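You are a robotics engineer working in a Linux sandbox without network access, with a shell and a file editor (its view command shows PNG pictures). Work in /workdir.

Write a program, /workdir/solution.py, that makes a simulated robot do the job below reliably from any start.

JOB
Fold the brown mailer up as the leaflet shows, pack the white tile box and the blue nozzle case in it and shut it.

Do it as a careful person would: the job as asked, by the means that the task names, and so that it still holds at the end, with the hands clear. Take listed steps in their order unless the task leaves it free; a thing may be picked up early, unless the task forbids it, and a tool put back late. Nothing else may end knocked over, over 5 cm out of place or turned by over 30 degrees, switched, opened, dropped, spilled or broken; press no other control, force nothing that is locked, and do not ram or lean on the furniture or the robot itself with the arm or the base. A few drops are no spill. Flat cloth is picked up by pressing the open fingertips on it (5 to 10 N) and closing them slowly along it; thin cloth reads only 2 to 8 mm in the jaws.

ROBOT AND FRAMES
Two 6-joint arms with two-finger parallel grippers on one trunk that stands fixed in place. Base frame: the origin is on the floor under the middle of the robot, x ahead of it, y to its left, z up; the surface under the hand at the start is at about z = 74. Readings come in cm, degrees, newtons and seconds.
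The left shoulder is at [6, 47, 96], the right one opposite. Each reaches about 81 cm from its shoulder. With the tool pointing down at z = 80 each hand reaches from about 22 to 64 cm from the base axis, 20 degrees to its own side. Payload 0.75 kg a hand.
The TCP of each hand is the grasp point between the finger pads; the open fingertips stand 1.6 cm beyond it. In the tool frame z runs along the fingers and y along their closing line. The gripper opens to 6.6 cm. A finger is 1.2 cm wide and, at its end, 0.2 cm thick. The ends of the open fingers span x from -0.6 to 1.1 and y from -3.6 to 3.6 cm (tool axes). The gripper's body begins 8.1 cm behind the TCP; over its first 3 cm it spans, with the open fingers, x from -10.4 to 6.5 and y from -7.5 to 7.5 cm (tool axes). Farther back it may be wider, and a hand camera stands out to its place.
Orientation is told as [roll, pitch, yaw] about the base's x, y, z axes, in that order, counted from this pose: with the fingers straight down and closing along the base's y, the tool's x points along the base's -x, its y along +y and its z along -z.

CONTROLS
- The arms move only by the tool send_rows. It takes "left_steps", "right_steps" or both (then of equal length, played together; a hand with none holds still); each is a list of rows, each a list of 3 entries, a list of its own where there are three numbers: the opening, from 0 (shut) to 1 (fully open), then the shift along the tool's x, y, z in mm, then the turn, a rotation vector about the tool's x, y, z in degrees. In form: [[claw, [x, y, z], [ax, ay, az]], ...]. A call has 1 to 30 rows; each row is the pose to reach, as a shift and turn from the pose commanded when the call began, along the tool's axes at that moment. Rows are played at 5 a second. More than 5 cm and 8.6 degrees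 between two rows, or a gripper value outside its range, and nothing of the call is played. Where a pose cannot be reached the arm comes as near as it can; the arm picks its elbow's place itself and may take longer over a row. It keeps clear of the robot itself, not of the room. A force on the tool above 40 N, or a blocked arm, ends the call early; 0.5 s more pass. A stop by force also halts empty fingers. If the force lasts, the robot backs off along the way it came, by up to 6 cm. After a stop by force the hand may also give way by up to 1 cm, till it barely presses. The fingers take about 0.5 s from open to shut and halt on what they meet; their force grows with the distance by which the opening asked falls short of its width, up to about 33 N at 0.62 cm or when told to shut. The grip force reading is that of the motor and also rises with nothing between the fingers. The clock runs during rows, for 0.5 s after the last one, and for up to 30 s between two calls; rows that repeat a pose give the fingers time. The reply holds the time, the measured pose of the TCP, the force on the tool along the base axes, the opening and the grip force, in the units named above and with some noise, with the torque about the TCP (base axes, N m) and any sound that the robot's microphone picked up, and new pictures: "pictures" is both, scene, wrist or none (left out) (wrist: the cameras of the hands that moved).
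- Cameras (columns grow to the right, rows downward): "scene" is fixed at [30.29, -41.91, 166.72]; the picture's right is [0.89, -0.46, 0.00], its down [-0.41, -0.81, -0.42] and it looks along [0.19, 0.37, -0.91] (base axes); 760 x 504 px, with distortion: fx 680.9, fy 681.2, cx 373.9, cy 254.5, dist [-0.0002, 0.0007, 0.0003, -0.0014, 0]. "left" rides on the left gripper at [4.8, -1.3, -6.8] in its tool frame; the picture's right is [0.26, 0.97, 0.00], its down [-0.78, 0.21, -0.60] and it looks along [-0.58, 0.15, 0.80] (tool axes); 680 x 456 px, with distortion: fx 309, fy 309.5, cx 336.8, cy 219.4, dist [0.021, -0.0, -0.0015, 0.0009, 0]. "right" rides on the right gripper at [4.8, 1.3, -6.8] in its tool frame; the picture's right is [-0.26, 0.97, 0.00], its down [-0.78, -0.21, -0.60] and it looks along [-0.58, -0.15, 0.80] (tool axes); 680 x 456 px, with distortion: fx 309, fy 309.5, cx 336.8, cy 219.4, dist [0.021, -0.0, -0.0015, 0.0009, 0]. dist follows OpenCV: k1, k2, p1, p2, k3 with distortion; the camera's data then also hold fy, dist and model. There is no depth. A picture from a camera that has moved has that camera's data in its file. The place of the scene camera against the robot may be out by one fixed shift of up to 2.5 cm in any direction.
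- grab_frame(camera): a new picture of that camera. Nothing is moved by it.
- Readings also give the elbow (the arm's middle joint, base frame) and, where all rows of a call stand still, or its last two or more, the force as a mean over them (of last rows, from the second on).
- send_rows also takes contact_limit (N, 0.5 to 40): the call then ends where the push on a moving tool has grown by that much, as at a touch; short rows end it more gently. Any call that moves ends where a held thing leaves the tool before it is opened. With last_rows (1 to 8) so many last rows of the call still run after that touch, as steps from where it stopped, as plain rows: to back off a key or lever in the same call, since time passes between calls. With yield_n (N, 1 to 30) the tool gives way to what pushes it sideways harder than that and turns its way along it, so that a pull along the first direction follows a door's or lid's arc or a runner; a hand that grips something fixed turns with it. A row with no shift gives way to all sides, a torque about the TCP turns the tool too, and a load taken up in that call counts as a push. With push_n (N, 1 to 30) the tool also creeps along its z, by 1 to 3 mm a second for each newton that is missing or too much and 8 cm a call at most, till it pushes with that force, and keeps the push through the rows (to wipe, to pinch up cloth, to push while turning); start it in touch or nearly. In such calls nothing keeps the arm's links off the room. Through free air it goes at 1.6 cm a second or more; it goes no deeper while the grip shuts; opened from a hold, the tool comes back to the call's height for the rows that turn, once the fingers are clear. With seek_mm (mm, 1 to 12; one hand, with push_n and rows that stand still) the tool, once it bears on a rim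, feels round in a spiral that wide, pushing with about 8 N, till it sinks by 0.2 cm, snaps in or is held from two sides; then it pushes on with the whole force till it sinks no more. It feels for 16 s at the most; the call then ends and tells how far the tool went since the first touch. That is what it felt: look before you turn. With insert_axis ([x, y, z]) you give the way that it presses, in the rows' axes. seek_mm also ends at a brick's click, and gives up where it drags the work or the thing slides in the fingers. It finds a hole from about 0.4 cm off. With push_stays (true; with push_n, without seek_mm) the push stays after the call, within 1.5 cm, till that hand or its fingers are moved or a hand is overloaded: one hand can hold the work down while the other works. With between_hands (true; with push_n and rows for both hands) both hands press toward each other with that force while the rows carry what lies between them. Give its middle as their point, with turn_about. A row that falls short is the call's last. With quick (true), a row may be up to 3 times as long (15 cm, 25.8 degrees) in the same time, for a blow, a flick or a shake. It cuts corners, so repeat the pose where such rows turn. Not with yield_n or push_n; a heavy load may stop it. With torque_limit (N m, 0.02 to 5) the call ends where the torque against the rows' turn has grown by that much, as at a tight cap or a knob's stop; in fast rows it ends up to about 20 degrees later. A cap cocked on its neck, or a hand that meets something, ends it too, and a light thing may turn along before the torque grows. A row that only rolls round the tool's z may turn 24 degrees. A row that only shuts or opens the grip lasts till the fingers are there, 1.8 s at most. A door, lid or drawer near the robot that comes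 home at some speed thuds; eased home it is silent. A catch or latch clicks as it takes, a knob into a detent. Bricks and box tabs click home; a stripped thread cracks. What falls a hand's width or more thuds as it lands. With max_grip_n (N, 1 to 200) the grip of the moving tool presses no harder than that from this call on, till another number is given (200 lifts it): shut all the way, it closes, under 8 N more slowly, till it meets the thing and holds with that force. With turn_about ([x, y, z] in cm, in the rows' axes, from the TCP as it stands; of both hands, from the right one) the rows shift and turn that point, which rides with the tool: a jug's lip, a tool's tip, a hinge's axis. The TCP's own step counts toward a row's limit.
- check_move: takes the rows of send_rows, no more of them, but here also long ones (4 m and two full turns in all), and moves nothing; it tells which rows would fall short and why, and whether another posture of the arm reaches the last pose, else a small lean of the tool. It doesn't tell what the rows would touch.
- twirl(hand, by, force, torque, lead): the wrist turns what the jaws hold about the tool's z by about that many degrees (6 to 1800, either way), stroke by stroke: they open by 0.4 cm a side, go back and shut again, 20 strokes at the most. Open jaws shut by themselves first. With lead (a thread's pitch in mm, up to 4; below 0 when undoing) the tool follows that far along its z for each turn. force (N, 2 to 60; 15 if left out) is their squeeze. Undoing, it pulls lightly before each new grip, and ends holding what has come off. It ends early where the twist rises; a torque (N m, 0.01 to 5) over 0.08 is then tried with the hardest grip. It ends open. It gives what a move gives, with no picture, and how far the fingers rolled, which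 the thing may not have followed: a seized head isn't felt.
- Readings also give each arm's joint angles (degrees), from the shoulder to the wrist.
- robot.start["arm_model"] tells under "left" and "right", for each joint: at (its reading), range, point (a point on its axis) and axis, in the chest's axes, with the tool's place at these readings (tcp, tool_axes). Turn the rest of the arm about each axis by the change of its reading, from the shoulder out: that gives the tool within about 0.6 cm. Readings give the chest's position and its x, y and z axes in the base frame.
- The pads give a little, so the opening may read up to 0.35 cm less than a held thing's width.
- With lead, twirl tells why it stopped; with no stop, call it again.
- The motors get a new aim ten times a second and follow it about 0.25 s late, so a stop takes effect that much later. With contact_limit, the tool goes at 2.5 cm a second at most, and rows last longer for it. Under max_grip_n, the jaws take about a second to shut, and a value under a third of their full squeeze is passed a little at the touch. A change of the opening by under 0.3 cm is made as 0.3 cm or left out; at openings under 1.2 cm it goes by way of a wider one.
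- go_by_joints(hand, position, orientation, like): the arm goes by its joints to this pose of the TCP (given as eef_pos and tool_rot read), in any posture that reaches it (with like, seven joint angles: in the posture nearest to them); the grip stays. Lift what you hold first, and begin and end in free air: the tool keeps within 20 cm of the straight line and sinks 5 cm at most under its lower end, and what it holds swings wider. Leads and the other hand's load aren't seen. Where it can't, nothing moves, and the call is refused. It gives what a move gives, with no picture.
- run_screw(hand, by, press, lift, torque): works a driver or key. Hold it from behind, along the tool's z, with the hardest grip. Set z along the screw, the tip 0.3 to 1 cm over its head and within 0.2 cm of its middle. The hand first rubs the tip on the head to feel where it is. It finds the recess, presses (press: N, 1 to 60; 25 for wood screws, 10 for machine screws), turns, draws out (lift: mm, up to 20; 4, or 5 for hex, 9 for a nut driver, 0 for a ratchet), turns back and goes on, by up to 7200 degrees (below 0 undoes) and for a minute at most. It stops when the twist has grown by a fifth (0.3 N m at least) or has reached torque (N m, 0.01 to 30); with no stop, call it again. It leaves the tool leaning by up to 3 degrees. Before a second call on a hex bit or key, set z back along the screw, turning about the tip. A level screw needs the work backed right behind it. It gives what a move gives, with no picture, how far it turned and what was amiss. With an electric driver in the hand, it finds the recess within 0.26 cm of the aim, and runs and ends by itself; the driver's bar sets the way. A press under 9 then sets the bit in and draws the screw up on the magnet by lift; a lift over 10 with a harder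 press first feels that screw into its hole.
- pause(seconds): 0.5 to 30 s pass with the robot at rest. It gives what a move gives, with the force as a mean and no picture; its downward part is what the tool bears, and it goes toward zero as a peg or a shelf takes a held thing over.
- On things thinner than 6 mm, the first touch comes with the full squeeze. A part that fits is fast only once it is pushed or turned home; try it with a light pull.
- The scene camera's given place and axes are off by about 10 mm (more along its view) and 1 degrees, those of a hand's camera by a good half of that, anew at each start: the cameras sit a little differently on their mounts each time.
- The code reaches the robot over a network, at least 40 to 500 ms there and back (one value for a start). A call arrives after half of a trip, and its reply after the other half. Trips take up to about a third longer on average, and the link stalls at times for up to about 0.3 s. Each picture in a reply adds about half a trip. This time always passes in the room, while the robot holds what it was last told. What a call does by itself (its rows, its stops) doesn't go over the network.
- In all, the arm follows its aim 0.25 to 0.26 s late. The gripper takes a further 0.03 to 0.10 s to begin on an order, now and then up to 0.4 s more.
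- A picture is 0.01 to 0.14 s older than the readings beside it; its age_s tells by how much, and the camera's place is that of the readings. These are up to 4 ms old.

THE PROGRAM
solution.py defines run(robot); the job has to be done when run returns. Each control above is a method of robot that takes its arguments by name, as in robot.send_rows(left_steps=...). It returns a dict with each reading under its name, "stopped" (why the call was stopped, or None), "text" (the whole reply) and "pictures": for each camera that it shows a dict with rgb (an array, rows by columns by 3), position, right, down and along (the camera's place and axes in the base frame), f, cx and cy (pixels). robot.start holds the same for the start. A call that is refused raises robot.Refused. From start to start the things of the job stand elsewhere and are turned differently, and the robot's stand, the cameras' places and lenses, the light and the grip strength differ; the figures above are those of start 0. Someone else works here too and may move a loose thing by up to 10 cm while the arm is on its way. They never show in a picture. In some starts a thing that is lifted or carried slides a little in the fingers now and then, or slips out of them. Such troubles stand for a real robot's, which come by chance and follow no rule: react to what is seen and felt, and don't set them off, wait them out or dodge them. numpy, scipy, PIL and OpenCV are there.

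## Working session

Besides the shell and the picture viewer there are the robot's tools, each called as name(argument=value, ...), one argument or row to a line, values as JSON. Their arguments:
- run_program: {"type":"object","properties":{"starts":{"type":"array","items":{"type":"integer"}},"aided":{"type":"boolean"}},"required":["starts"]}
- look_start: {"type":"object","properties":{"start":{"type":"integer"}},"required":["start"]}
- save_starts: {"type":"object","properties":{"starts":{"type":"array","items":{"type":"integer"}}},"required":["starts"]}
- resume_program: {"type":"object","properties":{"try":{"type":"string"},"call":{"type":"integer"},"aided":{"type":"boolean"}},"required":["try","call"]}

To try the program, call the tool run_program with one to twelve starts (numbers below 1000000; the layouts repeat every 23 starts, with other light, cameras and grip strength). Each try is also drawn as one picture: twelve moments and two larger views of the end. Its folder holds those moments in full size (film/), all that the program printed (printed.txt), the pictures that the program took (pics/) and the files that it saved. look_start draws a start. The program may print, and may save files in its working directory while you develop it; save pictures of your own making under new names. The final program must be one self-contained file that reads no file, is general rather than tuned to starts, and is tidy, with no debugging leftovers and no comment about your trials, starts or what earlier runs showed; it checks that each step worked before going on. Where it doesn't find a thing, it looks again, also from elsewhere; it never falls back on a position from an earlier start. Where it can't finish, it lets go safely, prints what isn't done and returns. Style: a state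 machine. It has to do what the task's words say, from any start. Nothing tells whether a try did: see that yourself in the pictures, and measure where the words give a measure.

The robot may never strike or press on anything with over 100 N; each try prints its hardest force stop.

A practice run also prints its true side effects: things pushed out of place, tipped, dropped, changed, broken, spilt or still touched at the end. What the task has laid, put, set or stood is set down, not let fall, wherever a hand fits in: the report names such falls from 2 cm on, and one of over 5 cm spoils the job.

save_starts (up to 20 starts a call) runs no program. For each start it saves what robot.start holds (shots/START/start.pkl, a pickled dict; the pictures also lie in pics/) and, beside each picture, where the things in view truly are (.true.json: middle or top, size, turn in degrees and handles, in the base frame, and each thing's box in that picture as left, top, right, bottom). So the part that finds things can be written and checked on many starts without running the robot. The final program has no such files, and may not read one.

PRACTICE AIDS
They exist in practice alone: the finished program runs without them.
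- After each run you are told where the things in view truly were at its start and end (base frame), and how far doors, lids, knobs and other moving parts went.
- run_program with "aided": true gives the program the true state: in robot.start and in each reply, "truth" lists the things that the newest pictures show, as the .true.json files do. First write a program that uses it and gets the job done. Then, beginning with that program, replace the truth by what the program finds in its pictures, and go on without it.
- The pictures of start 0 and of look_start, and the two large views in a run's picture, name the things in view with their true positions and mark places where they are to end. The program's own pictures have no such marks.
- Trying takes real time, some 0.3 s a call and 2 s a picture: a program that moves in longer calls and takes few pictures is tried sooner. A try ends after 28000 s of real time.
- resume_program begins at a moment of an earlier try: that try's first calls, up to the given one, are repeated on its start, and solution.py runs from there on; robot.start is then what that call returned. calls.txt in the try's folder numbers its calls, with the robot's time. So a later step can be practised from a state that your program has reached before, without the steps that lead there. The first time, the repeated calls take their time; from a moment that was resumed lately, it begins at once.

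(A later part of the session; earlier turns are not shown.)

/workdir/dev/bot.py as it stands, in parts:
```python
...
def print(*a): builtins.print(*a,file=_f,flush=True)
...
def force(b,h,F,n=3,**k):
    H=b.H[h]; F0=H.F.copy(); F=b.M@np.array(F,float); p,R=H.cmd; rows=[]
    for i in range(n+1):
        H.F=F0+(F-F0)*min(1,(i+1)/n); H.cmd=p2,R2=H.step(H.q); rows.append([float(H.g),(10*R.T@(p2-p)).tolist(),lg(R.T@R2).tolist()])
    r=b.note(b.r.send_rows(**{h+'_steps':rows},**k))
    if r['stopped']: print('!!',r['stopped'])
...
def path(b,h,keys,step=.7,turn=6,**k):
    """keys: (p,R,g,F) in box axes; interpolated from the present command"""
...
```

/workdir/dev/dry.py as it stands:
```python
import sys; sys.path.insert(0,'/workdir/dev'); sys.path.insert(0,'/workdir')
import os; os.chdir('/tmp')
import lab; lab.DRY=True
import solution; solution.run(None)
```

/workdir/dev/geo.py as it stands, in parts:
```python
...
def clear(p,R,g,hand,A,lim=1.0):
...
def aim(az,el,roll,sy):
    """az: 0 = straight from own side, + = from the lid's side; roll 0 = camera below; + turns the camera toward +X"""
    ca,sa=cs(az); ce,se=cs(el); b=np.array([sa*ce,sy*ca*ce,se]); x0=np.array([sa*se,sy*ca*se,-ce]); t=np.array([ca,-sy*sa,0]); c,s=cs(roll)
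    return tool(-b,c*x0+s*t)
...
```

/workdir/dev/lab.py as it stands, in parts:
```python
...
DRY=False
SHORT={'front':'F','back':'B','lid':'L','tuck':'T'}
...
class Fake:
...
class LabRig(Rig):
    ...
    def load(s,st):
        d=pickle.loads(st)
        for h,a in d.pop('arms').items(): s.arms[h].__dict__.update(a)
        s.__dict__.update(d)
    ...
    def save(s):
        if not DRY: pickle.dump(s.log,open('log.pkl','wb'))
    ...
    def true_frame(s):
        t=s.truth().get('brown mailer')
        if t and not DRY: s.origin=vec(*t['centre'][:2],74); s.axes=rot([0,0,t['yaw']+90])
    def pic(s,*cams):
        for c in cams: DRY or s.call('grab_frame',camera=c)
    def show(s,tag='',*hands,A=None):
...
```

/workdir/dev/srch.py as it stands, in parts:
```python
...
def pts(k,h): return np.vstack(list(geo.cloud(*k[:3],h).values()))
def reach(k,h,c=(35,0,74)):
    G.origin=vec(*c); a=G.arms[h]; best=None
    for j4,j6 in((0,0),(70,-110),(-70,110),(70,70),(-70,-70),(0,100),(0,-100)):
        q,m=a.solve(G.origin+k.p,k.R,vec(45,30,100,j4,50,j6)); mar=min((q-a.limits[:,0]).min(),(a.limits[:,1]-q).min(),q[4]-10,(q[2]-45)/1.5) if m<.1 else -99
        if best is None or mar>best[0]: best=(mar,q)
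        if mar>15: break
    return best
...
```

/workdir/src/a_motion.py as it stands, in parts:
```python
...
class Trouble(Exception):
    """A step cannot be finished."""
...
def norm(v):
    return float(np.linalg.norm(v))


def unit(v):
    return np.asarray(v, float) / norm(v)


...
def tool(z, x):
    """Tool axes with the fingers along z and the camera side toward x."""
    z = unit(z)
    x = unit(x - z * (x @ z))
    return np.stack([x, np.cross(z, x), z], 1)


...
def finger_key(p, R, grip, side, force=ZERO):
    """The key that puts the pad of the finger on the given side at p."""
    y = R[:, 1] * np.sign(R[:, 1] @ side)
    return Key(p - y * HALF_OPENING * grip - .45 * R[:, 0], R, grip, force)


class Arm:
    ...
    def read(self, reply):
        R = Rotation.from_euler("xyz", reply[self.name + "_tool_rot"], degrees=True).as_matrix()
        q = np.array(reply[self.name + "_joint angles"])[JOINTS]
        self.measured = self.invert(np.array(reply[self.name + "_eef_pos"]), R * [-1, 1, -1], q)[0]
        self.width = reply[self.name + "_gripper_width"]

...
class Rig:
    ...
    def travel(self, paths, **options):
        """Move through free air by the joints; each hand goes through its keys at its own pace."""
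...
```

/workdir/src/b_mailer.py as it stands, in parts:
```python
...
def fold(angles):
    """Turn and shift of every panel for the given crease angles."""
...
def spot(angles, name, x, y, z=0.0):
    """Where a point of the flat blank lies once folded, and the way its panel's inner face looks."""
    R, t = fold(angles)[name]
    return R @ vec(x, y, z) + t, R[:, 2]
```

```bash
cd /workdir; cat > dev/steps.py <<'EOF'
from lab import *
def rise(g,h,d):
    k=g.key(h)._replace(force=ZERO); g.go({h:[k,k._replace(p=k.p+d)]},step=2)
def hold(g,h,x,y,R,grip=0,press=17,up=3):
    z=CARD+max(0,-R[2,0]); g.go({h:[Key(vec(x,y,z+up),R,grip)]},step=3.5); g.go({h:[Key(vec(x,y,z+.9),R,grip),Key(vec(x,y,z),R,grip),Key(vec(x,y,z),R,grip,-press*EZ)]},step=1.2)
def braced(g,h,keys,share=.9):
    k=g.key(OTHER[h]); return {h:keys,OTHER[h]:[k._replace(force=vec(*(-share*a.force[:2]),k.force[2])) for a in keys]}
def pry(g,h,hinge,out,L,R,top,F,T=0,fade=(15,60),tries=4):
    d=lambda t: out*cos(t)+EZ*sin(t); at=lambda r,t,dz=0,f=ZERO: finger_key(hinge+r*d(t)+EZ*dz,R,1,out,f)
    f=lambda t: -F*np.interp(t,fade,(1,.3))*d(t)+T*min(1,t/10)*d(t+90)
    for k in range(tries):
        g.go({h:[at(L+.6,0,2),at(L+.6,0,.8)]},step=2)
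        seq=[at(L+.55,0,dz) for dz in(.4,.1,-.15)]+[at(L+v,0,-.15,-EZ*2) for v in(.4,.2,0)]+[at(L,0,-.15,-EZ*2-out*F*k) for k in(.25,.5,.75,1,1)]
        seq+=[at(L,t,0,f(t)) for t in np.degrees(np.arange(0,1.1,.15)/L)]; g.go(braced(g,h,seq)); g.show('edge',h); t=np.degrees(1.05/L)
        if norm(g.lag(h))<1.2:
            ts=np.degrees(np.arange(1.3,L*np.radians(top),.3)/L); t=ts[-1]
            g.go(braced(g,h,[at(L,t,0,f(t)) for t in ts])); g.show('pried',h,A={'front':top})
            if DRY or g.A['front']>40: return True
        g.go(braced(g,h,[at(L,t,0,f(t)*.5),at(L,t),at(L+.4,t),at(L+.8,t)])); g.show('off',h); g.true_frame()
    return False
def drag(g,goal):
    R={h:aim(h,0,70,180) for h in SIDE}; at=lambda h,z,f=ZERO: Key(vec(0,11.5*SIDE[h],z),R[h],0,f)
    g.travel({h:[at(h,5)] for h in SIDE}); g.go({h:[at(h,1.2),at(h,CARD),at(h,CARD,-6*EZ)] for h in SIDE},step=1.2); g.show('down',*SIDE)
    W=g.axes.T@rot([0,0,goal[2]]); t=g.axes.T@(vec(*goal[:2],74)-g.origin)
    g.go({h:[Key(W@at(h,CARD).p+t,W@R[h],0,-6*EZ+2*unit(W@at(h,CARD).p+t-at(h,CARD).p))] for h in SIDE},step=.6,dwell=1); g.show('drag',*SIDE)
    g.go({h:[g.key(h)._replace(force=ZERO),g.key(h)._replace(force=ZERO,p=g.key(h).p+4*EZ)] for h in SIDE},step=2)
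    g.origin,g.axes=vec(*goal[:2],74),rot([0,0,goal[2]]); g.true_frame(); g.show('dragged')
def wall_key(h,angle=90,grip=0,press=0,r=2.5,roll=0,y=4.3):
    s=SIDE[h]; Q=rot([0,angle-90,0]); W=rot([-s*roll,0,0]); c=vec(0,8.33*s,0)
    return Key(c+W@(vec(-4.64,y*s,.14)+Q@(r*EZ)-c),W@Q@aim(h,0,70,180),grip,-press*EZ)
def front_up(g,h):
    o=OTHER[h]; s=SIDE[h]; R=wall_key(h,80).R
    g.travel({o:[Key(vec(.8,-.5*s,4),aim(o,0,65,180),0)],h:[Key(vec(-7.5,8*s,5),R,1)]}); hold(g,o,.8,-.5*s,aim(o,0,65,180),up=2); g.show('held',o); g.true_frame()
    if not pry(g,h,vec(-4.64,4.3*s,0),-EX,6.06,R,55,7,3): raise Trouble('pry')
    def wall(th,r,grip,N):
        p,n=spot({'front':th},'front',-4.64-r,4.3*s,-.05); return finger_key(p,R,grip,-EX,n*N)
    g.go(braced(g,h,[wall(70,5.6,.7,2.5),wall(85,5,.5,2),wall_key(h,88,.25,r=4),wall_key(h,88,.2)]),step=.5); g.show('up',h,A={'front':88})
    g.go({h:[wall_key(h,88)]},dwell=3,max_grip_n=25); g.show('pinched',h); g.go({h:[wall_key(h,90,press=10)]}); rise(g,o,vec(0,-5*s,7)); g.show('alone',h); g.true_frame()
def wing_key(h,th,lam,ph,grip,force=ZERO,y=8.3,off=0):
    Q,t=fold({'back':th,'lid':lam-th,h+' wing':ph})[h+' wing']; s=SIDE[h]
    return Key(Q@vec(16,s*y,.14+off)+t,tool(-s*Q[:,1],-Q[:,0]),grip,force)
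def back_up(g,h):
    o=OTHER[h]; s=SIDE[h]; R=wing_key(h,0,0,42,0).R; low=lambda y,z: finger_key(vec(16,s*y,z),R,.5,-EZ)
    g.travel({h:[low(14.5,5),low(14,.7)]}); g.go({o:[wall_key(o),wall_key(o,roll=10)]},turn=3); g.show('tilt',o,h)
    g.go({h:[low(10.3,.7)]}); g.pic('scene'); g.go({o:[wall_key(o),wall_key(o,press=14)]},turn=3); g.show('under',o,h); g.true_frame()
    g.go({h:[wing_key(h,8,8,38,.4),wing_key(h,8,8,38,.2)]}); g.go({h:[wing_key(h,8,8,38,0)]},dwell=2,max_grip_n=30); g.show('wing',h,A={'back':8,h+' wing':38})
    for th,lam,ph,dn,N in((25,25,33,0,0),(48,45,28,1,1),(70,48,26,2,2),(95,48,26,4,3),(112,48,24,4,3.5),(126,48,22,4,3.5)):
        f=-dn*vec(cos(th),0,sin(th))+N*vec(-sin(th),0,cos(th))
        g.go(braced(g,h,[wing_key(h,th,lam,ph,0,f)]),step=.6); g.show(f'arc {th}',h,A={'back':th,'lid':lam-th,h+' wing':ph})
    g.pic('scene')
    g.go(braced(g,h,[wing_key(h,100,42,25,0,-2*EZ),wing_key(h,68,32,28,0),wing_key(h,68,32,28,.4)]),step=1); g.go({h:[wing_key(h,68,32,28,.4,y=14)]},step=2); g.show('let go',h,A={'back':66,'lid':-38,h+' wing':15}); g.true_frame()
def back_ear(g,h):
    s=SIDE[h]; R=aim(h,0,45,-90); th=g.A['back']
    def ear(ph,off=0,dth=0):
        p,n=spot({'back':th+dth,h+' back ear':ph},h+' back ear',7.8,11*s,-.1-off); return Key(p-n*.45-.45*R[:,0],R,0)
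    k=ear(-5,.7); g.travel({h:[k._replace(p=k.p-4*R[:,2])]}); g.go({h:[k]},step=1.5); g.show('ear0',h)
    g.go({h:[ear(a,0,d) for a,d in((20,5),(45,8),(70,5),(90,2),(108,0))]}); g.show('ear',h,A={h+' back ear':105})
    k=ear(60,1.5); g.go({h:[ear(80),k,k._replace(p=k.p-3*R[:,2])]},step=1.5); g.show('ear off',h,A={h+' back ear':55})
def front_ear(g,h):
    s=SIDE[h]; R=rot([0,8,0])@aim(h,0,72,-90)
    def ear(ph,off=0,dz=0):
        p,n=spot({'front':90,h+' front ear':ph},h+' front ear',-8.4,11*s,-.1-off); return Key(p-n*.55-.45*R[:,0]+dz*EZ,R,0)
    g.travel({h:[ear(-5,.8,4.5)]}); g.go({h:[ear(-5,.8)]},step=2); g.show('ear0',h)
    g.go({h:[ear(a) for a in range(10,171,20)]},step=.7); g.show('ear',h,A={h+' front ear':165})
    g.go({h:[ear(150),ear(130),ear(130,0,4.5)]},step=1.5); g.show('ear off',h,A={h+' front ear':81})
def roll(g,h):
    s=SIDE[h]; o=OTHER[h]
    def key(O,P,I,el,grip,a):
        p,n=spot({h+' outer':O,h+' top':P,h+' inner':I},h+' inner',0,s*(15.1+a),-.1); return finger_key(p,aim(h,0,el,-90),grip,vec(0,-s*sin(el),cos(el)))
    R=aim(h,0,45,-90); low=lambda y,z: Key(vec(.45,s*y,z),R,0)
    g.travel({h:[low(23,7)]}); g.go({h:[low(23,.7)]},step=2); g.go({o:[wall_key(o),wall_key(o,roll=8)]},turn=3); g.show('tilt',o,h)
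    g.go({h:[low(19.2,.7)]}); g.go({o:[wall_key(o),wall_key(o,85,press=12)]},turn=3); g.show('under',o,h); g.true_frame()
    for a in((25,15,0,45,0,3.5),(55,18,0,45,0,3),(90,20,5,45,0,2.5),(90,20,5,45,.85,2.5),(90,50,10,50,.9,2.5),(90,85,10,58,.85,2.8),(90,90,40,68,.7,3.5),(90,80,80,75,.4,3.6)):
        g.go({h:[key(*a)],o:[wall_key(o,85 if a[0]<90 else 90,press=12)]},step=.6); g.show(f'roll {a[:3]}',h,A=dict(zip((h+' outer',h+' top',h+' inner'),a),**{h+' back ear':90}))
    for k in range(3):
        for el in(75,70,80,90,96):
            g.go({h:[Key(vec(.45,s*(7.6+.3*(el>85)),2.9),aim(h,0,el,-90),0)]},turn=3,dwell=1,max_grip_n=25); g.show(f'el {el}',h)
        if DRY or g.arms[h].width<1.05: break
    g.go({h:[Key(vec(.45,s*8,2.9),aim(h,0,90,-90),.45)]},dwell=2); rise(g,h,6*EZ); g.show('up',h); g.true_frame(); g.pic('scene')
def take_wall(g,h):
    o=OTHER[h]; g.travel({h:[wall_key(h,90,.5,r=9,y=4.8)]}); g.go({h:[wall_key(h,90,.5),wall_key(h,90,.2)]},step=1.5); g.go({h:[wall_key(h)]},dwell=3,max_grip_n=25); g.go({h:[wall_key(h,press=10)]}); g.show('took',h)
    g.go({o:[wall_key(o),wall_key(o,90,.4)]},dwell=2); g.go({o:[wall_key(o,90,.4,r=8.5),wall_key(o,90,.4,r=10,y=12)]},step=2); g.show('left it',h); g.true_frame()
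EOF
cat > solution.py <<'EOF'
import sys; sys.path.insert(0,'/workdir/dev')
from steps import *
def run(robot):
    g=LabRig(robot or Fake(pickle.load(open('/workdir/shots/11/start.pkl','rb')))); C=pickle.load(open('/workdir/dev/cal11.pkl','rb'))
    for h in SIDE: g.arms[h].errors=C[h]
    g.origin,g.axes=vec(32,5.1,74),rot([0,0,-4]); g.true_frame()
    try: body(g)
    finally: g.save()
def body(g):
    drag(g,(35.5,0,0)); front_up(g,'right'); back_up(g,'left'); back_ear(g,'left'); front_ear(g,'left'); roll(g,'left')
    take_wall(g,'left'); back_ear(g,'right'); front_ear(g,'right'); roll(g,'right')
EOF
python3 dev/dry.py | cut -c1-250
```

```text
down t=6 apart=16.5 | l [ 0.  11.5  0.3] q[ 39  27 120  43  26  89]  | r [ -0.  -11.5   0.3] q[ 54  34 106  25  23 125] 
drag t=9 apart=16.5 | l [3.  6.6 0.3] q[ 42  33 108  35  29 105]  | r [  4.6 -16.3   0.3] q[ 44  33 108  31  26 106] 
dragged t=11 apart=16.5
held t=15 apart=7.1 | l [0.8 0.5 0.3] q[ 50  44  87  33  33 116] 
edge t=21 apart=3.2 | r [-7.3 -4.7  1.5] q[ 63  31 110   1  15 148] 
pried t=25 apart=2.9 | r [-4.9 -4.7  5.4] q[ 60  27 107   3  22 143] tip-/F=-0.1
up t=28 apart=3.1 | r [-4.7 -4.3  2.6] q[ 57  33 102  19  27 129] tip+/F=0.5 tip-/F=0.5 f+/F=0.5 f-/F=0.5
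pinched t=30 apart=3.1 | r [-4.7 -4.3  2.6] q[ 57  33 102  19  27 129] tip+/F=-0.1 tip-/F=-0.1 f+/F=-0.1 f+/rFE=0.4 f-/F=-0.1 f-/rFE=0.4
alone t=33 apart=6.2 | r [-4.6 -4.3  2.6] q[ 56  33 101  22  29 126] tip+/F=-0.1 tip-/F=-0.3 f+/F=-0.0 f+/rFE=0.4 f-/F=-0.4 f-/rFE=0.4
tilt t=39 apart=23.7 | r [-4.6 -4.8  3.3] q[ 53  30 109  50  21  96] tip+/F=-0.0 tip-/F=-0.3 f+/F=0.0 f+/rFE=0.1 f-/F=-0.4 f-/rFE=-0.3 | l [16.4 12.9  1.9] q[ 20  50  82  69  49 -27] 
under t=43 apart=18.9 | r [-4.6 -4.3  2.6] q[ 56  33 101  22  29 126] tip+/F=-0.1 tip-/F=-0.3 f+/F=-0.0 f+/rFE=0.4 f-/F=-0.4 f-/rFE=0.4 | l [16.4  9.2  1.9] q[ 24  52  77  69  48 -22] 
wing t=46 apart=17.5 | l [15.8  8.1  2.4] q[ 25  50  84  82  43 -40] tip+/lW=-0.1 tip-/lW=-0.1 f+/lW=-0.1 f-/lW=-0.1
arc 25 t=48 apart=16.0 | l [14.7  8.1  5.5] q[ 27  44  97 107  41 -76] tip+/lW=-0.1 tip-/lW=-0.1 f+/lW=-0.1 f-/lW=-0.1
arc 48 t=50 apart=14.9 | l [12.1  8.2  8.8] q[  29   39  109  130   48 -114] tip+/lW=-0.1 tip-/lW=-0.1 f+/lW=-0.1 f-/lW=-0.1
arc 70 t=52 apart=14.4 | l [ 9.9  8.2 10.1] q[  30   36  114  133   52 -119] tip+/lW=-0.1 tip-/lW=-0.1 f+/lW=-0.1 f-/lW=-0.1
arc 95 t=54 apart=12.6 | l [ 7.3  8.2 10.5] q[  32   34  119  137   53 -123] tip+/lW=-0.1 tip-/lW=-0.1 f+/lW=-0.1 f-/lW=-0.1
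arc 112 t=55 apart=11.6 | l [ 5.5  8.2 10. ] q[  32   34  122  138   56 -125] tip+/lW=-0.1 tip-/lW=-0.1 f+/lW=-0.1 f-/lW=-0.1
arc 126 t=57 apart=11.2 | l [4.3 8.2 9.3] q[  33   36  123  138   60 -127] tip+/lW=-0.1 tip-/lW=-0.1 f+/lW=-0.1 f-/lW=-0.1
let go t=61 apart=16.8 | l [ 9.7 13.2 11.3] q[ 22  30 117 114  49 -93] 
ear0 t=64 apart=15.1 | l [ 7.9 10.9  2.4] q[ 28  40 102  78  40 -34] tip+/lBE=0.5 tip-/lBE=0.3 f+/lBE=0.2 f-/lBE=-0.0
ear t=68 apart=11.4 | l [3.6 7.7 4.3] q[ 35  35 107  83  36 -33] tip+/lBE=0.3 tip-/lBE=0.1
ear off t=70 apart=16.7 | l [ 5.  13.5  5.8] q[ 26  30 112  78  41 -36] 
ear0 t=73 apart=8.2 | l [-6.  10.9  3.8] q[ 47  26 111  33  38  25] tip+/lFE=0.5 tip-/lFE=0.4 f+/lFE=0.3 f-/lFE=0.2
ear t=78 apart=3.0 | l [-2.9  5.2  3.8] q[49 35 94 29 45 32] tip+/lFE=-0.0 tip-/lFE=-0.1 f+/lFE=0.1 f-/lFE=0.1
ear off t=79 apart=7.0 | l [-1.4  6.7  8.3] q[46 30 93 27 51 33] 
tilt t=85 apart=27.1 | r [-4.6 -4.7  3.2] q[ 53  31 108  43  22 104] tip+/F=-0.0 tip-/F=-0.3 f+/F=-0.0 f+/rFE=0.1 f-/F=-0.4 f-/rFE=-0.3 | l [ 0.4 23.   0.7] q[ 15  32 129  89  43 -64] 
under t=89 apart=21.7 | r [-4.9 -4.3  2.6] q[ 58  32 104  14  23 133] tip+/F=-0.3 tip-/F=-0.0 f+/F=-0.5 f+/rFE=0.4 f-/F=0.0 f-/rFE=0.5 | l [ 0.4 19.2  0.7] q[ 21  33 126  93  41 -61] 
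roll (25, 15, 0) t=91 apart=19.5 | l [ 0.4 17.2  5.2] q[ 24  25 125  86  40 -48] tip+/lI=0.0 tip-/lI=-0.4 f+/lI=-0.1 f-/lI=-0.3
roll (55, 18, 0) t=94 apart=14.7 | l [ 0.4 13.1  8.6] q[ 30  21 121  81  38 -35] tip+/lI=0.1 tip-/lI=-0.1 f-/lI=0.1
roll (90, 20, 5) t=97 apart=8.7 | l [0.4 7.3 9.2] q[ 38  25 113  78  35 -25] tip+/lI=0.1 tip-/lI=0.0
roll (90, 20, 5) t=98 apart=8.7 | l [0.4 9.2 7.3] q[ 36  26 116  83  35 -33] tip-/lI=0.0
roll (90, 50, 10) t=100 apart=7.6 | l [0.4 8.  6.2] q[ 39  28 112  73  32 -21] tip-/lI=0.1
roll (90, 85, 10) t=101 apart=6.8 | l [0.4 7.2 4.8] q[ 42  30 106  54  30   0] tip-/lI=0.1
roll (90, 90, 40) t=103 apart=5.4 | l [0.4 7.  3.3] q[ 46  33 100  31  34  23] tip+/lFE=0.3 tip-/lI=0.1
roll (90, 80, 80) t=104 apart=4.1 | l [0.4 7.5 2.7] q[47 35 96 19 39 35] tip+/lFE=-0.0 tip+/lO=0.3 tip-/lI=0.1 f+/lFE=0.4 f-/lP=0.5 f-/lI=0.2
el 75 t=105 apart=4.3 | l [0.4 7.6 2.9] q[47 34 96 19 39 35] tip+/lFE=0.0 tip+/lO=-0.3 tip-/lO=0.3 tip-/lI=0.3 f+/lFE=-0.6 f+/lO=-0.5 f+/lP=0.1 f-/lFE=0.3 f-/lO=-0.2 f-/lP=-2.2 f-/lI=-0.6
el 70 t=106 apart=5.4 | l [0.5 7.6 2.9] q[46 33 99 28 34 26] tip+/lFE=-0.0 tip+/lO=-0.4 tip-/lFE=0.5 tip-/lO=0.2 tip-/lI=0.4 f+/lFE=-0.7 f+/lO=-0.4 f+/lP=0.4 f-/lFE=0.2 f-/lO=-0.6 f-/lP=-2.0 f-/lI=-0.4
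el 80 t=108 apart=3.2 | l [0.4 7.6 2.9] q[49 36 92 13 45 42] tip+/lFE=0.1 tip+/lO=-0.2 tip-/lO=0.4 tip-/lI=0.2 f+/lFE=-0.3 f+/lO=-0.6 f+/lP=-2.2 f+/lI=0.4 f-/lFE=0.5 f-/lO=0.0 f-/lP=-2.2 f-/lI=-1.0
el 90 t=110 apart=1.4 | l [0.4 7.9 2.9] q[51 40 83  4 56 50] tip+/lFE=-0.0 tip+/lO=-0.3 tip-/lFE=0.6 tip-/lO=0.3 tip-/lI=0.3 f+/lFE=-0.3 f+/lO=-0.6 f+/lP=-2.1 f+/lI=0.1 f-/lFE=0.6 f-/lO=0.3 f-/lP=-1.6 f-/lI=-1.1
el 96 t=112 apart=0.5 | l [0.4 7.9 2.9] q[53 43 77  0 64 54] tip+/lFE=0.1 tip+/lO=-0.2 tip-/lO=0.3 tip-/lI=0.2 f+/lFE=-0.0 f+/lO=-0.7 f+/lP=-2.2 f+/lI=-0.3 f-/lO=0.4 f-/lP=0.1 f-/lI=-0.9
up t=115 apart=4.6 | l [0.4 8.  8.9] q[51 34 81  4 64 50] 
took t=123 apart=2.1 | l [-4.6  4.3  2.6] q[ 54  33 101  26  31 125] tip+/F=-0.3 tip-/F=-0.1 f+/F=-0.4 f+/lFE=0.3 f+/lO=0.5 f+/lP=0.2 f+/lI=0.2 f-/F=-0.0 f-/lFE=0.3 f-/lO=0.5 f-/lP=0.1 f-/lI=-0.1
left it t=127 apart=11.8 | l [-4.6  4.3  2.6] q[ 54  33 101  26  31 125] tip+/F=-0.3 tip-/F=-0.1 f+/F=-0.4 f+/lFE=0.3 f+/lO=0.5 f+/lP=0.2 f+/lI=0.2 f-/F=-0.0 f-/lFE=0.3 f-/lO=0.5 f-/lP=0.1 f-/lI=-0.1
ear0 t=132 apart=15.1 | r [  7.9 -10.9   2.4] q[ 30  40 102  76  38 -35] tip+/rBE=0.3 tip-/rBE=0.5 f+/rBE=-0.0 f-/rBE=0.2
ear t=135 apart=11.4 | r [ 3.6 -7.7  4.3] q[ 37  35 108  81  33 -34] tip+/rBE=0.1 tip-/rBE=0.3
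ear off t=137 apart=16.7 | r [  5.  -13.5   5.8] q[ 29  30 113  76  38 -37] 
ear0 t=140 apart=8.2 | r [ -6.  -10.9   3.8] q[ 49  27 111  29  36  26] tip+/rFE=0.4 tip-/rFE=0.5 f+/rFE=0.2 f-/rFE=0.3
ear t=145 apart=3.0 | r [-2.9 -5.2  3.8] q[51 35 94 25 42 33] tip+/rFE=-0.1 tip-/rFE=-0.0 f+/rFE=0.1 f-/rFE=0.1
ear off t=147 apart=7.0 | r [-1.4 -6.7  8.3] q[48 30 93 23 49 34] 
tilt t=152 apart=27.1 | l [-4.6  4.7  3.2] q[ 51  30 108  47  25 103] tip+/F=-0.3 tip-/F=-0.0 f+/F=-0.4 f+/lFE=-0.3 f+/lO=-0.0 f+/lP=0.2 f+/lI=0.2 f-/F=-0.0 f-/lFE=-0.3 f-/lO=-0.0 f-/lP=-0.9 f-/lI=-0.7 | r [  0.4 -23.    0.7] q[ 17  32 129  88  41 -6
under t=156 apart=21.7 | l [-4.9  4.3  2.6] q[ 56  31 104  19  25 131] tip+/F=-0.0 tip-/F=-0.3 f+/F=0.0 f+/lFE=0.5 f-/F=-0.5 f-/lFE=0.3 f-/lO=0.5 f-/lP=0.1 f-/lI=-0.1 | r [  0.4 -19.2   0.7] q[ 23  33 126  92  39 -63] 
roll (25, 15, 0) t=158 apart=19.5 | r [  0.4 -17.2   5.2] q[ 27  25 126  85  38 -50] tip+/rI=-0.4 tip-/rI=0.0 f+/rI=-0.3 f-/rI=-0.1
roll (55, 18, 0) t=161 apart=14.7 | r [  0.4 -13.1   8.6] q[ 33  21 121  79  36 -36] tip+/rI=-0.1 tip-/rI=0.1 f+/rI=0.1
roll (90, 20, 5) t=164 apart=8.7 | r [ 0.4 -7.3  9.2] q[ 40  25 113  76  32 -26] tip+/rI=0.0 tip-/rI=0.1
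roll (90, 20, 5) t=165 apart=8.7 | r [ 0.4 -9.2  7.3] q[ 38  26 116  81  33 -34] tip+/rI=0.0
roll (90, 50, 10) t=167 apart=7.6 | r [ 0.4 -8.   6.2] q[ 41  28 112  71  29 -22] tip+/rI=0.1
roll (90, 85, 10) t=168 apart=6.8 | r [ 0.4 -7.2  4.8] q[ 44  30 107  51  27   0] tip+/rI=0.1
roll (90, 90, 40) t=170 apart=5.4 | r [ 0.4 -7.   3.3] q[ 48  33 100  27  31  24] tip+/rI=0.1 tip-/rFE=0.3
roll (90, 80, 80) t=171 apart=4.1 | r [ 0.4 -7.5  2.7] q[49 35 96 15 37 36] tip+/rI=0.1 tip-/rFE=-0.0 tip-/rO=0.3 f+/rP=0.5 f+/rI=0.2 f-/rFE=0.4
el 75 t=172 apart=4.3 | r [ 0.4 -7.6  2.9] q[49 35 96 15 37 36] tip+/rO=0.3 tip+/rI=0.3 tip-/rFE=0.0 tip-/rO=-0.3 f+/rFE=0.3 f+/rO=-0.2 f+/rP=-2.2 f+/rI=-0.6 f-/rFE=-0.6 f-/rO=-0.5 f-/rP=0.1
el 70 t=173 apart=5.4 | r [ 0.5 -7.6  2.9] q[ 48  34 100  24  32  27] tip+/rFE=0.5 tip+/rO=0.2 tip+/rI=0.4 tip-/rFE=-0.0 tip-/rO=-0.4 f+/rFE=0.2 f+/rO=-0.6 f+/rP=-2.0 f+/rI=-0.4 f-/rFE=-0.7 f-/rO=-0.4 f-/rP=0.4
el 80 t=175 apart=3.2 | r [ 0.4 -7.6  2.9] q[51 36 92  8 43 43] tip+/rO=0.4 tip+/rI=0.2 tip-/rFE=0.1 tip-/rO=-0.2 f+/rFE=0.5 f+/rO=0.0 f+/rP=-2.2 f+/rI=-1.0 f-/rFE=-0.3 f-/rO=-0.6 f-/rP=-2.2 f-/rI=0.4
el 90 t=177 apart=1.4 | r [ 0.4 -7.9  2.9] q[53 40 83 -1 55 52] tip+/rFE=0.6 tip+/rO=0.3 tip+/rI=0.3 tip-/rFE=-0.0 tip-/rO=-0.3 f+/rFE=0.6 f+/rO=0.3 f+/rP=-1.6 f+/rI=-1.1 f-/rFE=-0.3 f-/rO=-0.6 f-/rP=-2.1 f-/rI=0.1
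el 96 t=179 apart=0.5 | r [ 0.4 -7.9  2.9] q[55 43 77 -4 62 55] tip+/rO=0.3 tip+/rI=0.2 tip-/rFE=0.1 tip-/rO=-0.2 f+/rO=0.4 f+/rP=0.1 f+/rI=-0.9 f-/rFE=-0.0 f-/rO=-0.7 f-/rP=-2.2 f-/rI=-0.3
up t=182 apart=4.6 | r [ 0.4 -8.   8.9] q[53 34 82  0 62 51] 
```

```bash
cd /workdir; python3 - <<'EOF'
import re
s=open('dev/steps.py').read()
s=s.replace("def wall_key(h,angle=90,grip=0,press=0,r=2.5,roll=0,y=4.3):","def wall_key(h,angle=90,grip=0,press=0,r=3.7,roll=0,y=4.8):")
s=s.replace("vec(-4.64,4.3*s,0),-EX","vec(-4.64,4.8*s,0),-EX").replace("-4.64-r,4.3*s","-4.64-r,4.8*s").replace("wall_key(h,88,.25,r=4)","wall_key(h,88,.25,r=4.4)")
s=s.replace("for el in(75,70,80,90,96)","for el in(75,70,80,88,94)").replace("wall_key(h,90,.5,r=9,y=4.8)","wall_key(h,90,.5,r=9)")
s+='''
def detent(g,h,R=None):
    s=SIDE[h]; o=OTHER[h]; R=aim(h,20,32,0) if R is None else R
    g.go({o:[wall_key(o),wall_key(o,90,.3)]},dwell=1); g.go({o:[wall_key(o,90,.3,y=-4)]},step=1.5); g.go({o:[wall_key(o,y=-4)]},dwell=3,max_grip_n=30); g.go({o:[wall_key(o,press=12,y=-4)]}); g.true_frame(); g.show('moved',o)
    def wall(th,off,N=0,y=6.6):
        p,n=spot({'back':th},'back',9.3,y*s,-off); return Key(p-.45*R[:,0],R,0,n*N)
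    th=g.A['back']; k=wall(th,1.5); g.travel({h:[k._replace(p=k.p-7*R[:,2])]}); g.go({h:[k]},step=1.5); g.show('behind',h); g.pic('scene')
    for a,N in((th+4,1.5),(78,3),(84,4),(90,5),(90,8),(90,11),(90,14)):
        g.go(braced(g,h,[wall(a,.35,N)]),step=.4,dwell=1); g.show(f'push {a} {N}',h,o,A={'back':a})
        if g.A['back']>87: break
    g.go(braced(g,h,[wall(88,.35),wall(80,1.2)])); k=wall(80,1.2); g.go({h:[k._replace(p=k.p-7*R[:,2])]},step=2); g.show('pushed',h); g.pic('scene')
'''
open('dev/steps.py','w').write(s)
s=open('solution.py').read()
s+="    detent(g,'right')\n"
open('solution.py','w').write(s)
EOF
python3 dev/dry.py | cut -c1-250 | grep -E "^(edge|pried|up|el 9|el 8|took|moved|behind|push|ear t)"
```

```text
edge t=21 apart=3.7 | r [-7.3 -5.2  1.5] q[ 63  30 111   1  14 148] 
pried t=25 apart=3.3 | r [-4.9 -5.2  5.4] q[ 59  26 108   4  22 142] tip-/F=-0.1
up t=27 apart=3.3 | r [-4.8 -4.8  3.8] q[ 56  30 103  19  28 129] tip+/F=0.5 tip-/F=0.5 f+/F=0.5 f-/F=0.5
ear t=67 apart=11.4 | l [3.6 7.7 4.3] q[ 35  35 107  83  36 -33] tip+/lBE=0.3 tip-/lBE=0.1
ear t=77 apart=3.1 | l [-2.9  5.2  3.8] q[49 35 94 29 45 32] tip+/lFE=-0.0 tip-/lFE=-0.1 f+/lFE=0.1 f-/lFE=0.1
el 80 t=107 apart=3.4 | l [0.4 7.6 2.9] q[49 36 92 13 45 42] tip+/lFE=0.1 tip+/lO=-0.2 tip-/lO=0.4 tip-/lI=0.2 f+/lFE=-0.3 f+/lO=-0.6 f+/lP=-2.2 f+/lI=0.4 f-/lFE=0.5 f-/lO=0.0 f-/lP=-2.2 f-/lI=-1.0
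el 88 t=109 apart=2.2 | l [0.4 7.9 2.9] q[51 39 85  5 54 49] tip+/lFE=-0.1 tip+/lO=-0.4 tip-/lFE=0.6 tip-/lO=0.3 tip-/lI=0.3 f+/lFE=-0.3 f+/lO=-0.5 f+/lP=-2.1 f+/lI=0.3 f-/lFE=0.5 f-/lO=0.2 f-/lP=-2.1 f-/lI=-1.1
el 94 t=111 apart=1.1 | l [0.4 7.9 2.9] q[52 42 79  1 62 53] tip+/lFE=0.1 tip+/lO=-0.3 tip-/lO=0.3 tip-/lI=0.3 f+/lFE=-0.1 f+/lO=-0.8 f+/lP=-2.1 f+/lI=-0.2 f-/lO=0.4 f-/lP=-0.2 f-/lI=-1.0
up t=114 apart=4.0 | l [0.4 8.  8.9] q[51 34 81  4 64 50] 
took t=122 apart=3.1 | l [-4.6  4.8  3.8] q[ 53  31 102  25  32 125] tip+/F=-0.3 tip-/F=-0.0 f+/F=-0.4 f+/lP=0.4 f+/lI=0.4 f-/F=0.0 f-/lP=0.4 f-/lI=0.3
ear t=134 apart=11.4 | r [ 3.6 -7.7  4.3] q[ 37  35 108  81  33 -34] tip+/rBE=0.1 tip-/rBE=0.3
ear t=144 apart=3.1 | r [-2.9 -5.2  3.8] q[51 35 94 25 42 33] tip+/rFE=-0.1 tip-/rFE=-0.0 f+/rFE=0.1 f-/rFE=0.1
el 80 t=174 apart=3.4 | r [ 0.4 -7.6  2.9] q[51 36 92  8 43 43] tip+/rO=0.4 tip+/rI=0.2 tip-/rFE=0.1 tip-/rO=-0.2 f+/rFE=0.5 f+/rO=0.0 f+/rP=-2.2 f+/rI=-1.0 f-/rFE=-0.3 f-/rO=-0.6 f-/rP=-2.2 f-/rI=0.4
el 88 t=176 apart=2.2 | r [ 0.4 -7.9  2.9] q[53 39 85  1 52 50] tip+/rFE=0.6 tip+/rO=0.3 tip+/rI=0.3 tip-/rFE=-0.1 tip-/rO=-0.4 f+/rFE=0.5 f+/rO=0.2 f+/rP=-2.1 f+/rI=-1.1 f-/rFE=-0.3 f-/rO=-0.5 f-/rP=-2.1 f-/rI=0.3
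el 94 t=177 apart=1.1 | r [ 0.4 -7.9  2.9] q[54 42 79 -3 60 54] tip+/rO=0.3 tip+/rI=0.3 tip-/rFE=0.1 tip-/rO=-0.3 f+/rO=0.4 f+/rP=-0.2 f+/rI=-1.0 f-/rFE=-0.1 f-/rO=-0.8 f-/rP=-2.1 f-/rI=-0.2
up t=180 apart=4.0 | r [ 0.4 -8.   8.9] q[53 34 82  0 62 51] 
moved t=187 apart=0.1 | l [-4.6 -4.   3.8] q[ 59  42  80  19  41 138] tip+/F=-0.3 tip-/F=-0.0 f+/F=-0.4 f-/F=0.0
behind t=193 apart=9.1 | r [ 8.  -6.4  4.1] q[  29   51   82   70   61 -128] tip+/B=0.5 f+/B=0.2 f+/L=0.4 f+/rBE=0.4 f+/rW=-2.4 f-/L=0.5 f-/rW=-2.9
push 70 1.5 t=195 apart=8.5 | r [ 6.6 -6.4  4.7] q[  29   49   86   71   60 -130] tip+/B=-0.5 tip+/L=0.1 tip+/rBE=0.2 tip+/rW=0.4 tip-/B=0.0 tip-/L=0.1 tip-/rW=0.4 f+/B=-0.7 f+/L=-0.1 f+/rBE=-0.5 f+/rW=-0.4 f-/B=0.1 f-/L=-0.2 f-/rBE=0.5 f-/rW=-2.2 | 
push 78 3 t=196 apart=8.2 | r [ 6.  -6.4  5. ] q[  30   48   88   72   60 -130] tip+/B=-0.4 tip+/L=0.2 tip+/rBE=0.2 tip+/rW=0.3 tip-/B=0.2 tip-/L=0.2 tip-/rW=0.3 f+/B=-0.5 f+/L=-0.0 f+/rBE=-0.5 f+/rW=-0.9 f-/B=0.3 f-/L=-0.0 f-/rW=-2.9 | l [-4.6 -4.  
push 84 4 t=198 apart=8.0 | r [ 5.5 -6.4  5.1] q[  30   47   89   73   59 -131] tip+/B=-0.2 tip+/L=0.2 tip+/rBE=0.2 tip+/rW=0.3 tip-/B=0.2 tip-/L=0.3 tip-/rW=0.3 f+/B=-0.2 f+/L=0.1 f+/rBE=-0.5 f+/rW=-1.1 f+/rO=0.4 f-/B=0.4 f-/L=0.1 f-/rW=-2.7 | l [-4
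push 90 5 t=199 apart=7.6 | r [ 5.  -6.4  5.2] q[  30   46   90   73   59 -131] tip+/B=-0.1 tip+/L=0.1 tip+/rBE=0.3 tip+/rW=0.3 tip+/rO=0.3 tip+/rP=0.5 tip+/rI=0.4 tip-/B=0.3 tip-/L=0.4 tip-/rW=0.4 f+/B=-0.1 f+/L=0.2 f+/rBE=0.1 f+/rW=-1.3 f+/rO=-0.8 
pushed t=203 apart=11.3 | r [  8.7 -12.    8.6] q[  22   43   89   66   66 -129] 
```

```bash
cd /workdir; cat > /tmp/s1.py <<'EOF'
import sys; sys.path.insert(0,'/workdir/dev')
from srch import *
h='right'; s=-1; out=[]
B={f'{a} {b}':90 for a in SIDE for b in('outer','top','inner','back ear','front ear')}; B['front']=90; B['lid']=-38
for az,el,ro,r,y in itertools.product((0,10,20,30,40),(10,20,30,40),(0,-30,-60,-90,180),(3.2,4.2),(7.0,)):
    R=aim(h,az,el,ro); m=(9,'')
    for th in(64,76,90):
        p,n=spot({'back':th},'back',4.64+r,y*s,0); k=Key(p-.45*R[:,0],R,0); P=pts(k,h); P=P[(np.abs(P[:,1])<8.5)]; k=k._replace(p=k.p-n*((P-p)@n).max())
        d=geo.clear(*k[:3],h,{SHORT[a]:v for a,v in {**B,'back':th}.items()},3); m=min(m,min((v,a) for a,v in d.items() if a.split('/')[1] not in('B','rBE','rO','rP','rI')))
    if m[0]>-.6:
        mar,q=reach(k,h,(35.5,0,74)); out.append((m,az,el,ro,r,round(mar),q.round()))
for o in sorted(out,key=lambda o:-o[0][0])[:20]: print(*o)
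EOF
python3 /tmp/s1.py
```

```text
(np.float64(-0.1), 'rail/table') 0 20 -30 3.2 22 [  29.   48.  103.  106.   59. -121.]
```

```bash
cd /workdir; python3 - <<'EOF'
s=open('dev/steps.py').read()
s=s[:s.index('def detent')]+'''def detent(g,h):
    s=SIDE[h]; o=OTHER[h]; th=g.A['back']; lam=th+g.A['lid']
    g.travel({h:[Key(vec(3,15*s,13),aim(h,0,60,-90),.6),wing_key(h,th,lam,25,.6,y=14)]})
    g.go({o:[wall_key(o),wall_key(o,90,.3)]},dwell=1); g.go({o:[wall_key(o,90,.3,y=-4.8)]},step=1.5); g.go({o:[wall_key(o,y=-4.8)]},dwell=3,max_grip_n=30); g.go({o:[wall_key(o,press=12,y=-4.8)]}); g.true_frame(); g.show('moved',o)
    g.go({h:[wing_key(h,th,lam,25,.6),wing_key(h,th,lam,25,.2)]},step=1.5); g.go({h:[wing_key(h,th,lam,25,0)]},dwell=2,max_grip_n=30); g.show('wing',h)
    for a,N in((th,0),(th+6,1.5),(80,3),(86,4),(90,5),(90,8),(90,11),(90,14)):
        g.go(braced(g,h,[wing_key(h,a,12,25,0,vec(-N,0,-.2*N))]),step=.4,dwell=1); g.show(f'push {a} {N}',h,o,A={'back':a,'lid':12-a})
        if g.A['back']>87: break
    g.go(braced(g,h,[wing_key(h,90,12,25,0),wing_key(h,88,45,25,0),wing_key(h,88,45,25,.4)])); g.go({h:[wing_key(h,88,45,25,.4,y=14)]},step=2); g.show('pushed',h); g.pic('scene')
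'''
open('dev/steps.py','w').write(s)
EOF
python3 dev/dry.py | cut -c1-250 | tail -9
```

```text
up t=180 apart=4.0 | r [ 0.4 -8.   8.9] q[53 34 82  0 62 51] 
moved t=190 apart=9.9 | l [-4.6 -4.8  3.8] q[ 60  43  78  18  42 139] tip+/F=-0.3 tip-/F=-0.0 f+/F=-0.4 f-/F=0.0
wing t=193 apart=8.4 | r [11.5 -8.2  8.6] q[ 28  40 105 112  48 -88] tip+/rW=0.3 tip-/rW=0.1 f-/rW=0.2
push 66 0 t=195 apart=9.2 | r [12.2 -8.2  7.3] q[ 26  43  98  99  50 -63] tip+/rW=0.3 tip-/rW=0.1 f-/rW=0.2 | l [-4.6 -4.8  3.8] q[ 60  43  78  18  42 139] tip+/F=-0.3 tip-/F=-0.0 f+/F=-0.4 f-/F=0.0
push 72 1.5 t=197 apart=8.8 | r [11.6 -8.2  7.5] q[ 27  42 100 100  50 -64] tip+/rW=0.3 tip-/rW=0.1 f-/rW=0.2 | l [-4.6 -4.8  3.8] q[ 60  43  78  18  42 139] tip+/F=-0.3 tip-/F=-0.0 f+/F=-0.4 f-/F=0.0
push 80 3 t=198 apart=8.2 | r [10.7 -8.2  7.7] q[ 27  41 102 101  50 -65] tip+/rW=0.3 tip-/rW=0.1 f-/rW=0.2 | l [-4.6 -4.8  3.8] q[ 60  43  78  18  42 139] tip+/F=-0.3 tip-/F=-0.0 f+/F=-0.4 f-/F=0.0
push 86 4 t=200 apart=7.8 | r [10.1 -8.2  7.8] q[ 28  40 103 102  50 -66] tip+/rW=0.3 tip-/rW=0.1 f-/rW=0.2 | l [-4.6 -4.8  3.8] q[ 60  43  78  18  42 139] tip+/F=-0.3 tip-/F=-0.0 f+/F=-0.4 f-/F=0.0
push 90 5 t=201 apart=7.5 | r [ 9.7 -8.2  7.8] q[ 28  40 104 103  49 -67] tip+/rW=0.3 tip-/rW=0.1 f-/rW=0.2 | l [-4.6 -4.8  3.8] q[ 60  43  78  18  42 139] tip+/F=-0.3 tip-/F=-0.0 f+/F=-0.4 f-/F=0.0
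pushed t=205 apart=8.2 | r [  6.5 -13.4  12. ] q[  26   28  127  125   55 -119] 
```

run_program(
  starts=[11],
  aided=true,
)

```text
start 11: the program ran to its end; ended at 237 s after 112 calls; force stops 1, the hardest at 41 N; side effects: none; picture: runs/035_start11/film.png
truly, at the start (base frame, cm): brown mailer middle [32.0, 5.1, 74.1], turned -94.0 degrees; white tile box middle [40.5, 28.8, 74.8], turned -66.0 degrees; brown mailer inside top [32.4, 5.1, 74.3], turned -94.0 degrees; blue nozzle case middle [42.2, -24.0, 74.9], turned -121.0 degrees; brown mailer right inner wall middle [30.8, -13.0, 74.1], turned to -0.0 degrees (shut 90.0, open 0.0); brown mailer right wall top middle [31.0, -9.7, 74.1], turned to -0.0 degrees (shut 90.0, open 0.0); brown mailer left inner wall middle [33.2, 23.1, 74.1], turned to -0.0 degrees (shut 90.0, open 0.0); brown mailer right outer wall middle [31.2, -6.3, 74.1], turned to -0.0 degrees (shut 90.0, open 0.0); brown mailer right back ear middle [38.9, -5.4, 74.1], turned to 0.0 degrees (shut 90.0, open 0.0); brown mailer left wall top middle [33.0, 19.8, 74.1], turned to -0.0 degrees (shut 90.0, open 0.0); brown mailer left back ear middle [40.2, 14.6, 74.1], turned to 0.0 degrees (shut 90.0, open 0.0); brown mailer left outer wall middle [32.8, 16.5, 74.1], turned to -0.0 degrees (shut 90.0, open 0.0); brown mailer right front ear middle [23.8, -4.4, 74.1], turned to -0.0 degrees (shut 90.0, open 0.0); brown mailer left lid wing middle [47.8, 13.5, 74.1], turned to 0.0 degrees (shut 90.0, open 0.0); brown mailer right lid wing middle [46.5, -5.3, 74.1], turned to 0.0 degrees (shut 90.0, open 0.0); brown mailer back wall middle [39.7, 4.6, 74.1], turned to -0.0 degrees (shut 90.0, open 0.0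)
truly, at the end (base frame, cm): brown mailer middle [35.8, -0.3, 74.2], turned -89.0 degrees; white tile box middle [40.5, 28.8, 74.8], turned -66.0 degrees; blue nozzle case middle [42.1, -22.0, 74.9], turned -122.0 degrees; brown mailer front wall middle [28.6, -0.4, 75.8], turned to 33.5 degrees (shut 90.0, open 0.0); brown mailer right front ear middle [28.9, -10.4, 75.7], turned to 0.0 degrees (shut 90.0, open 0.0); brown mailer right outer wall middle [36.0, -11.7, 74.2], turned to -0.0 degrees (shut 90.0, open 0.0); brown mailer left front ear middle [28.6, 9.6, 75.7], turned to 0.0 degrees (shut 90.0, open 0.0); brown mailer back wall middle [43.5, -0.2, 74.2], turned to -0.0 degrees (shut 90.0, open 0.0); brown mailer right wall top middle [36.0, -15.1, 74.2], turned to 0.1 degrees (shut 90.0, open 0.0); brown mailer right back ear middle [43.5, -10.2, 74.2], turned to 0.0 degrees (shut 90.0, open 0.0); brown mailer right inner wall middle [36.1, -18.4, 74.2], turned to -0.0 degrees (shut 90.0, open 0.0); brown mailer left outer wall middle [35.6, 11.1, 74.2], turned to 0.0 degrees (shut 90.0, open 0.0); brown mailer right lid wing middle [51.1, -9.5, 74.2], turned to 0.0 degrees (shut 90.0, open 0.0); brown mailer left back ear middle [43.2, 9.8, 74.2], turned to 0.0 degrees (shut 90.0, open 0.0); brown mailer left wall top middle [35.6, 14.5, 74.2], turned to 0.2 degrees (shut 90.0, open 0.0); brown mailer lid middle [51.0, -0.1, 74.2], turned to 0.0 degrees (shut 90.0, open 0.0)
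truly, parts that move: brown mailer right inner wall turns from 90 (shut) to 0 (open) degrees: -0 at the start, -0 to -0 on the way, -0 at the end; brown mailer right wall top turns from 90 (shut) to 0 (open) degrees: -0 at the start, -0 to 0.2 on the way, 0.1 at the end; brown mailer left inner wall turns from 90 (shut) to 0 (open) degrees: -0 at the start, -0 to -0 on the way, 0 at the end; brown mailer right outer wall turns from 90 (shut) to 0 (open) degrees: -0 at the start, -0 to 0.1 on the way, -0 at the end; brown mailer right back ear turns from 90 (shut) to 0 (open) degrees: 0 at the start, 0 to 0 on the way, 0 at the end; brown mailer left wall top turns from 90 (shut) to 0 (open) degrees: -0 at the start, -0 to 0.2 on the way, 0.2 at the end; brown mailer left back ear turns from 90 (shut) to 0 (open) degrees: 0 at the start, 0 to 0 on the way, 0 at the end; brown mailer left outer wall turns from 90 (shut) to 0 (open) degrees: -0 at the start, -0 to 0.1 on the way, 0 at the end
```

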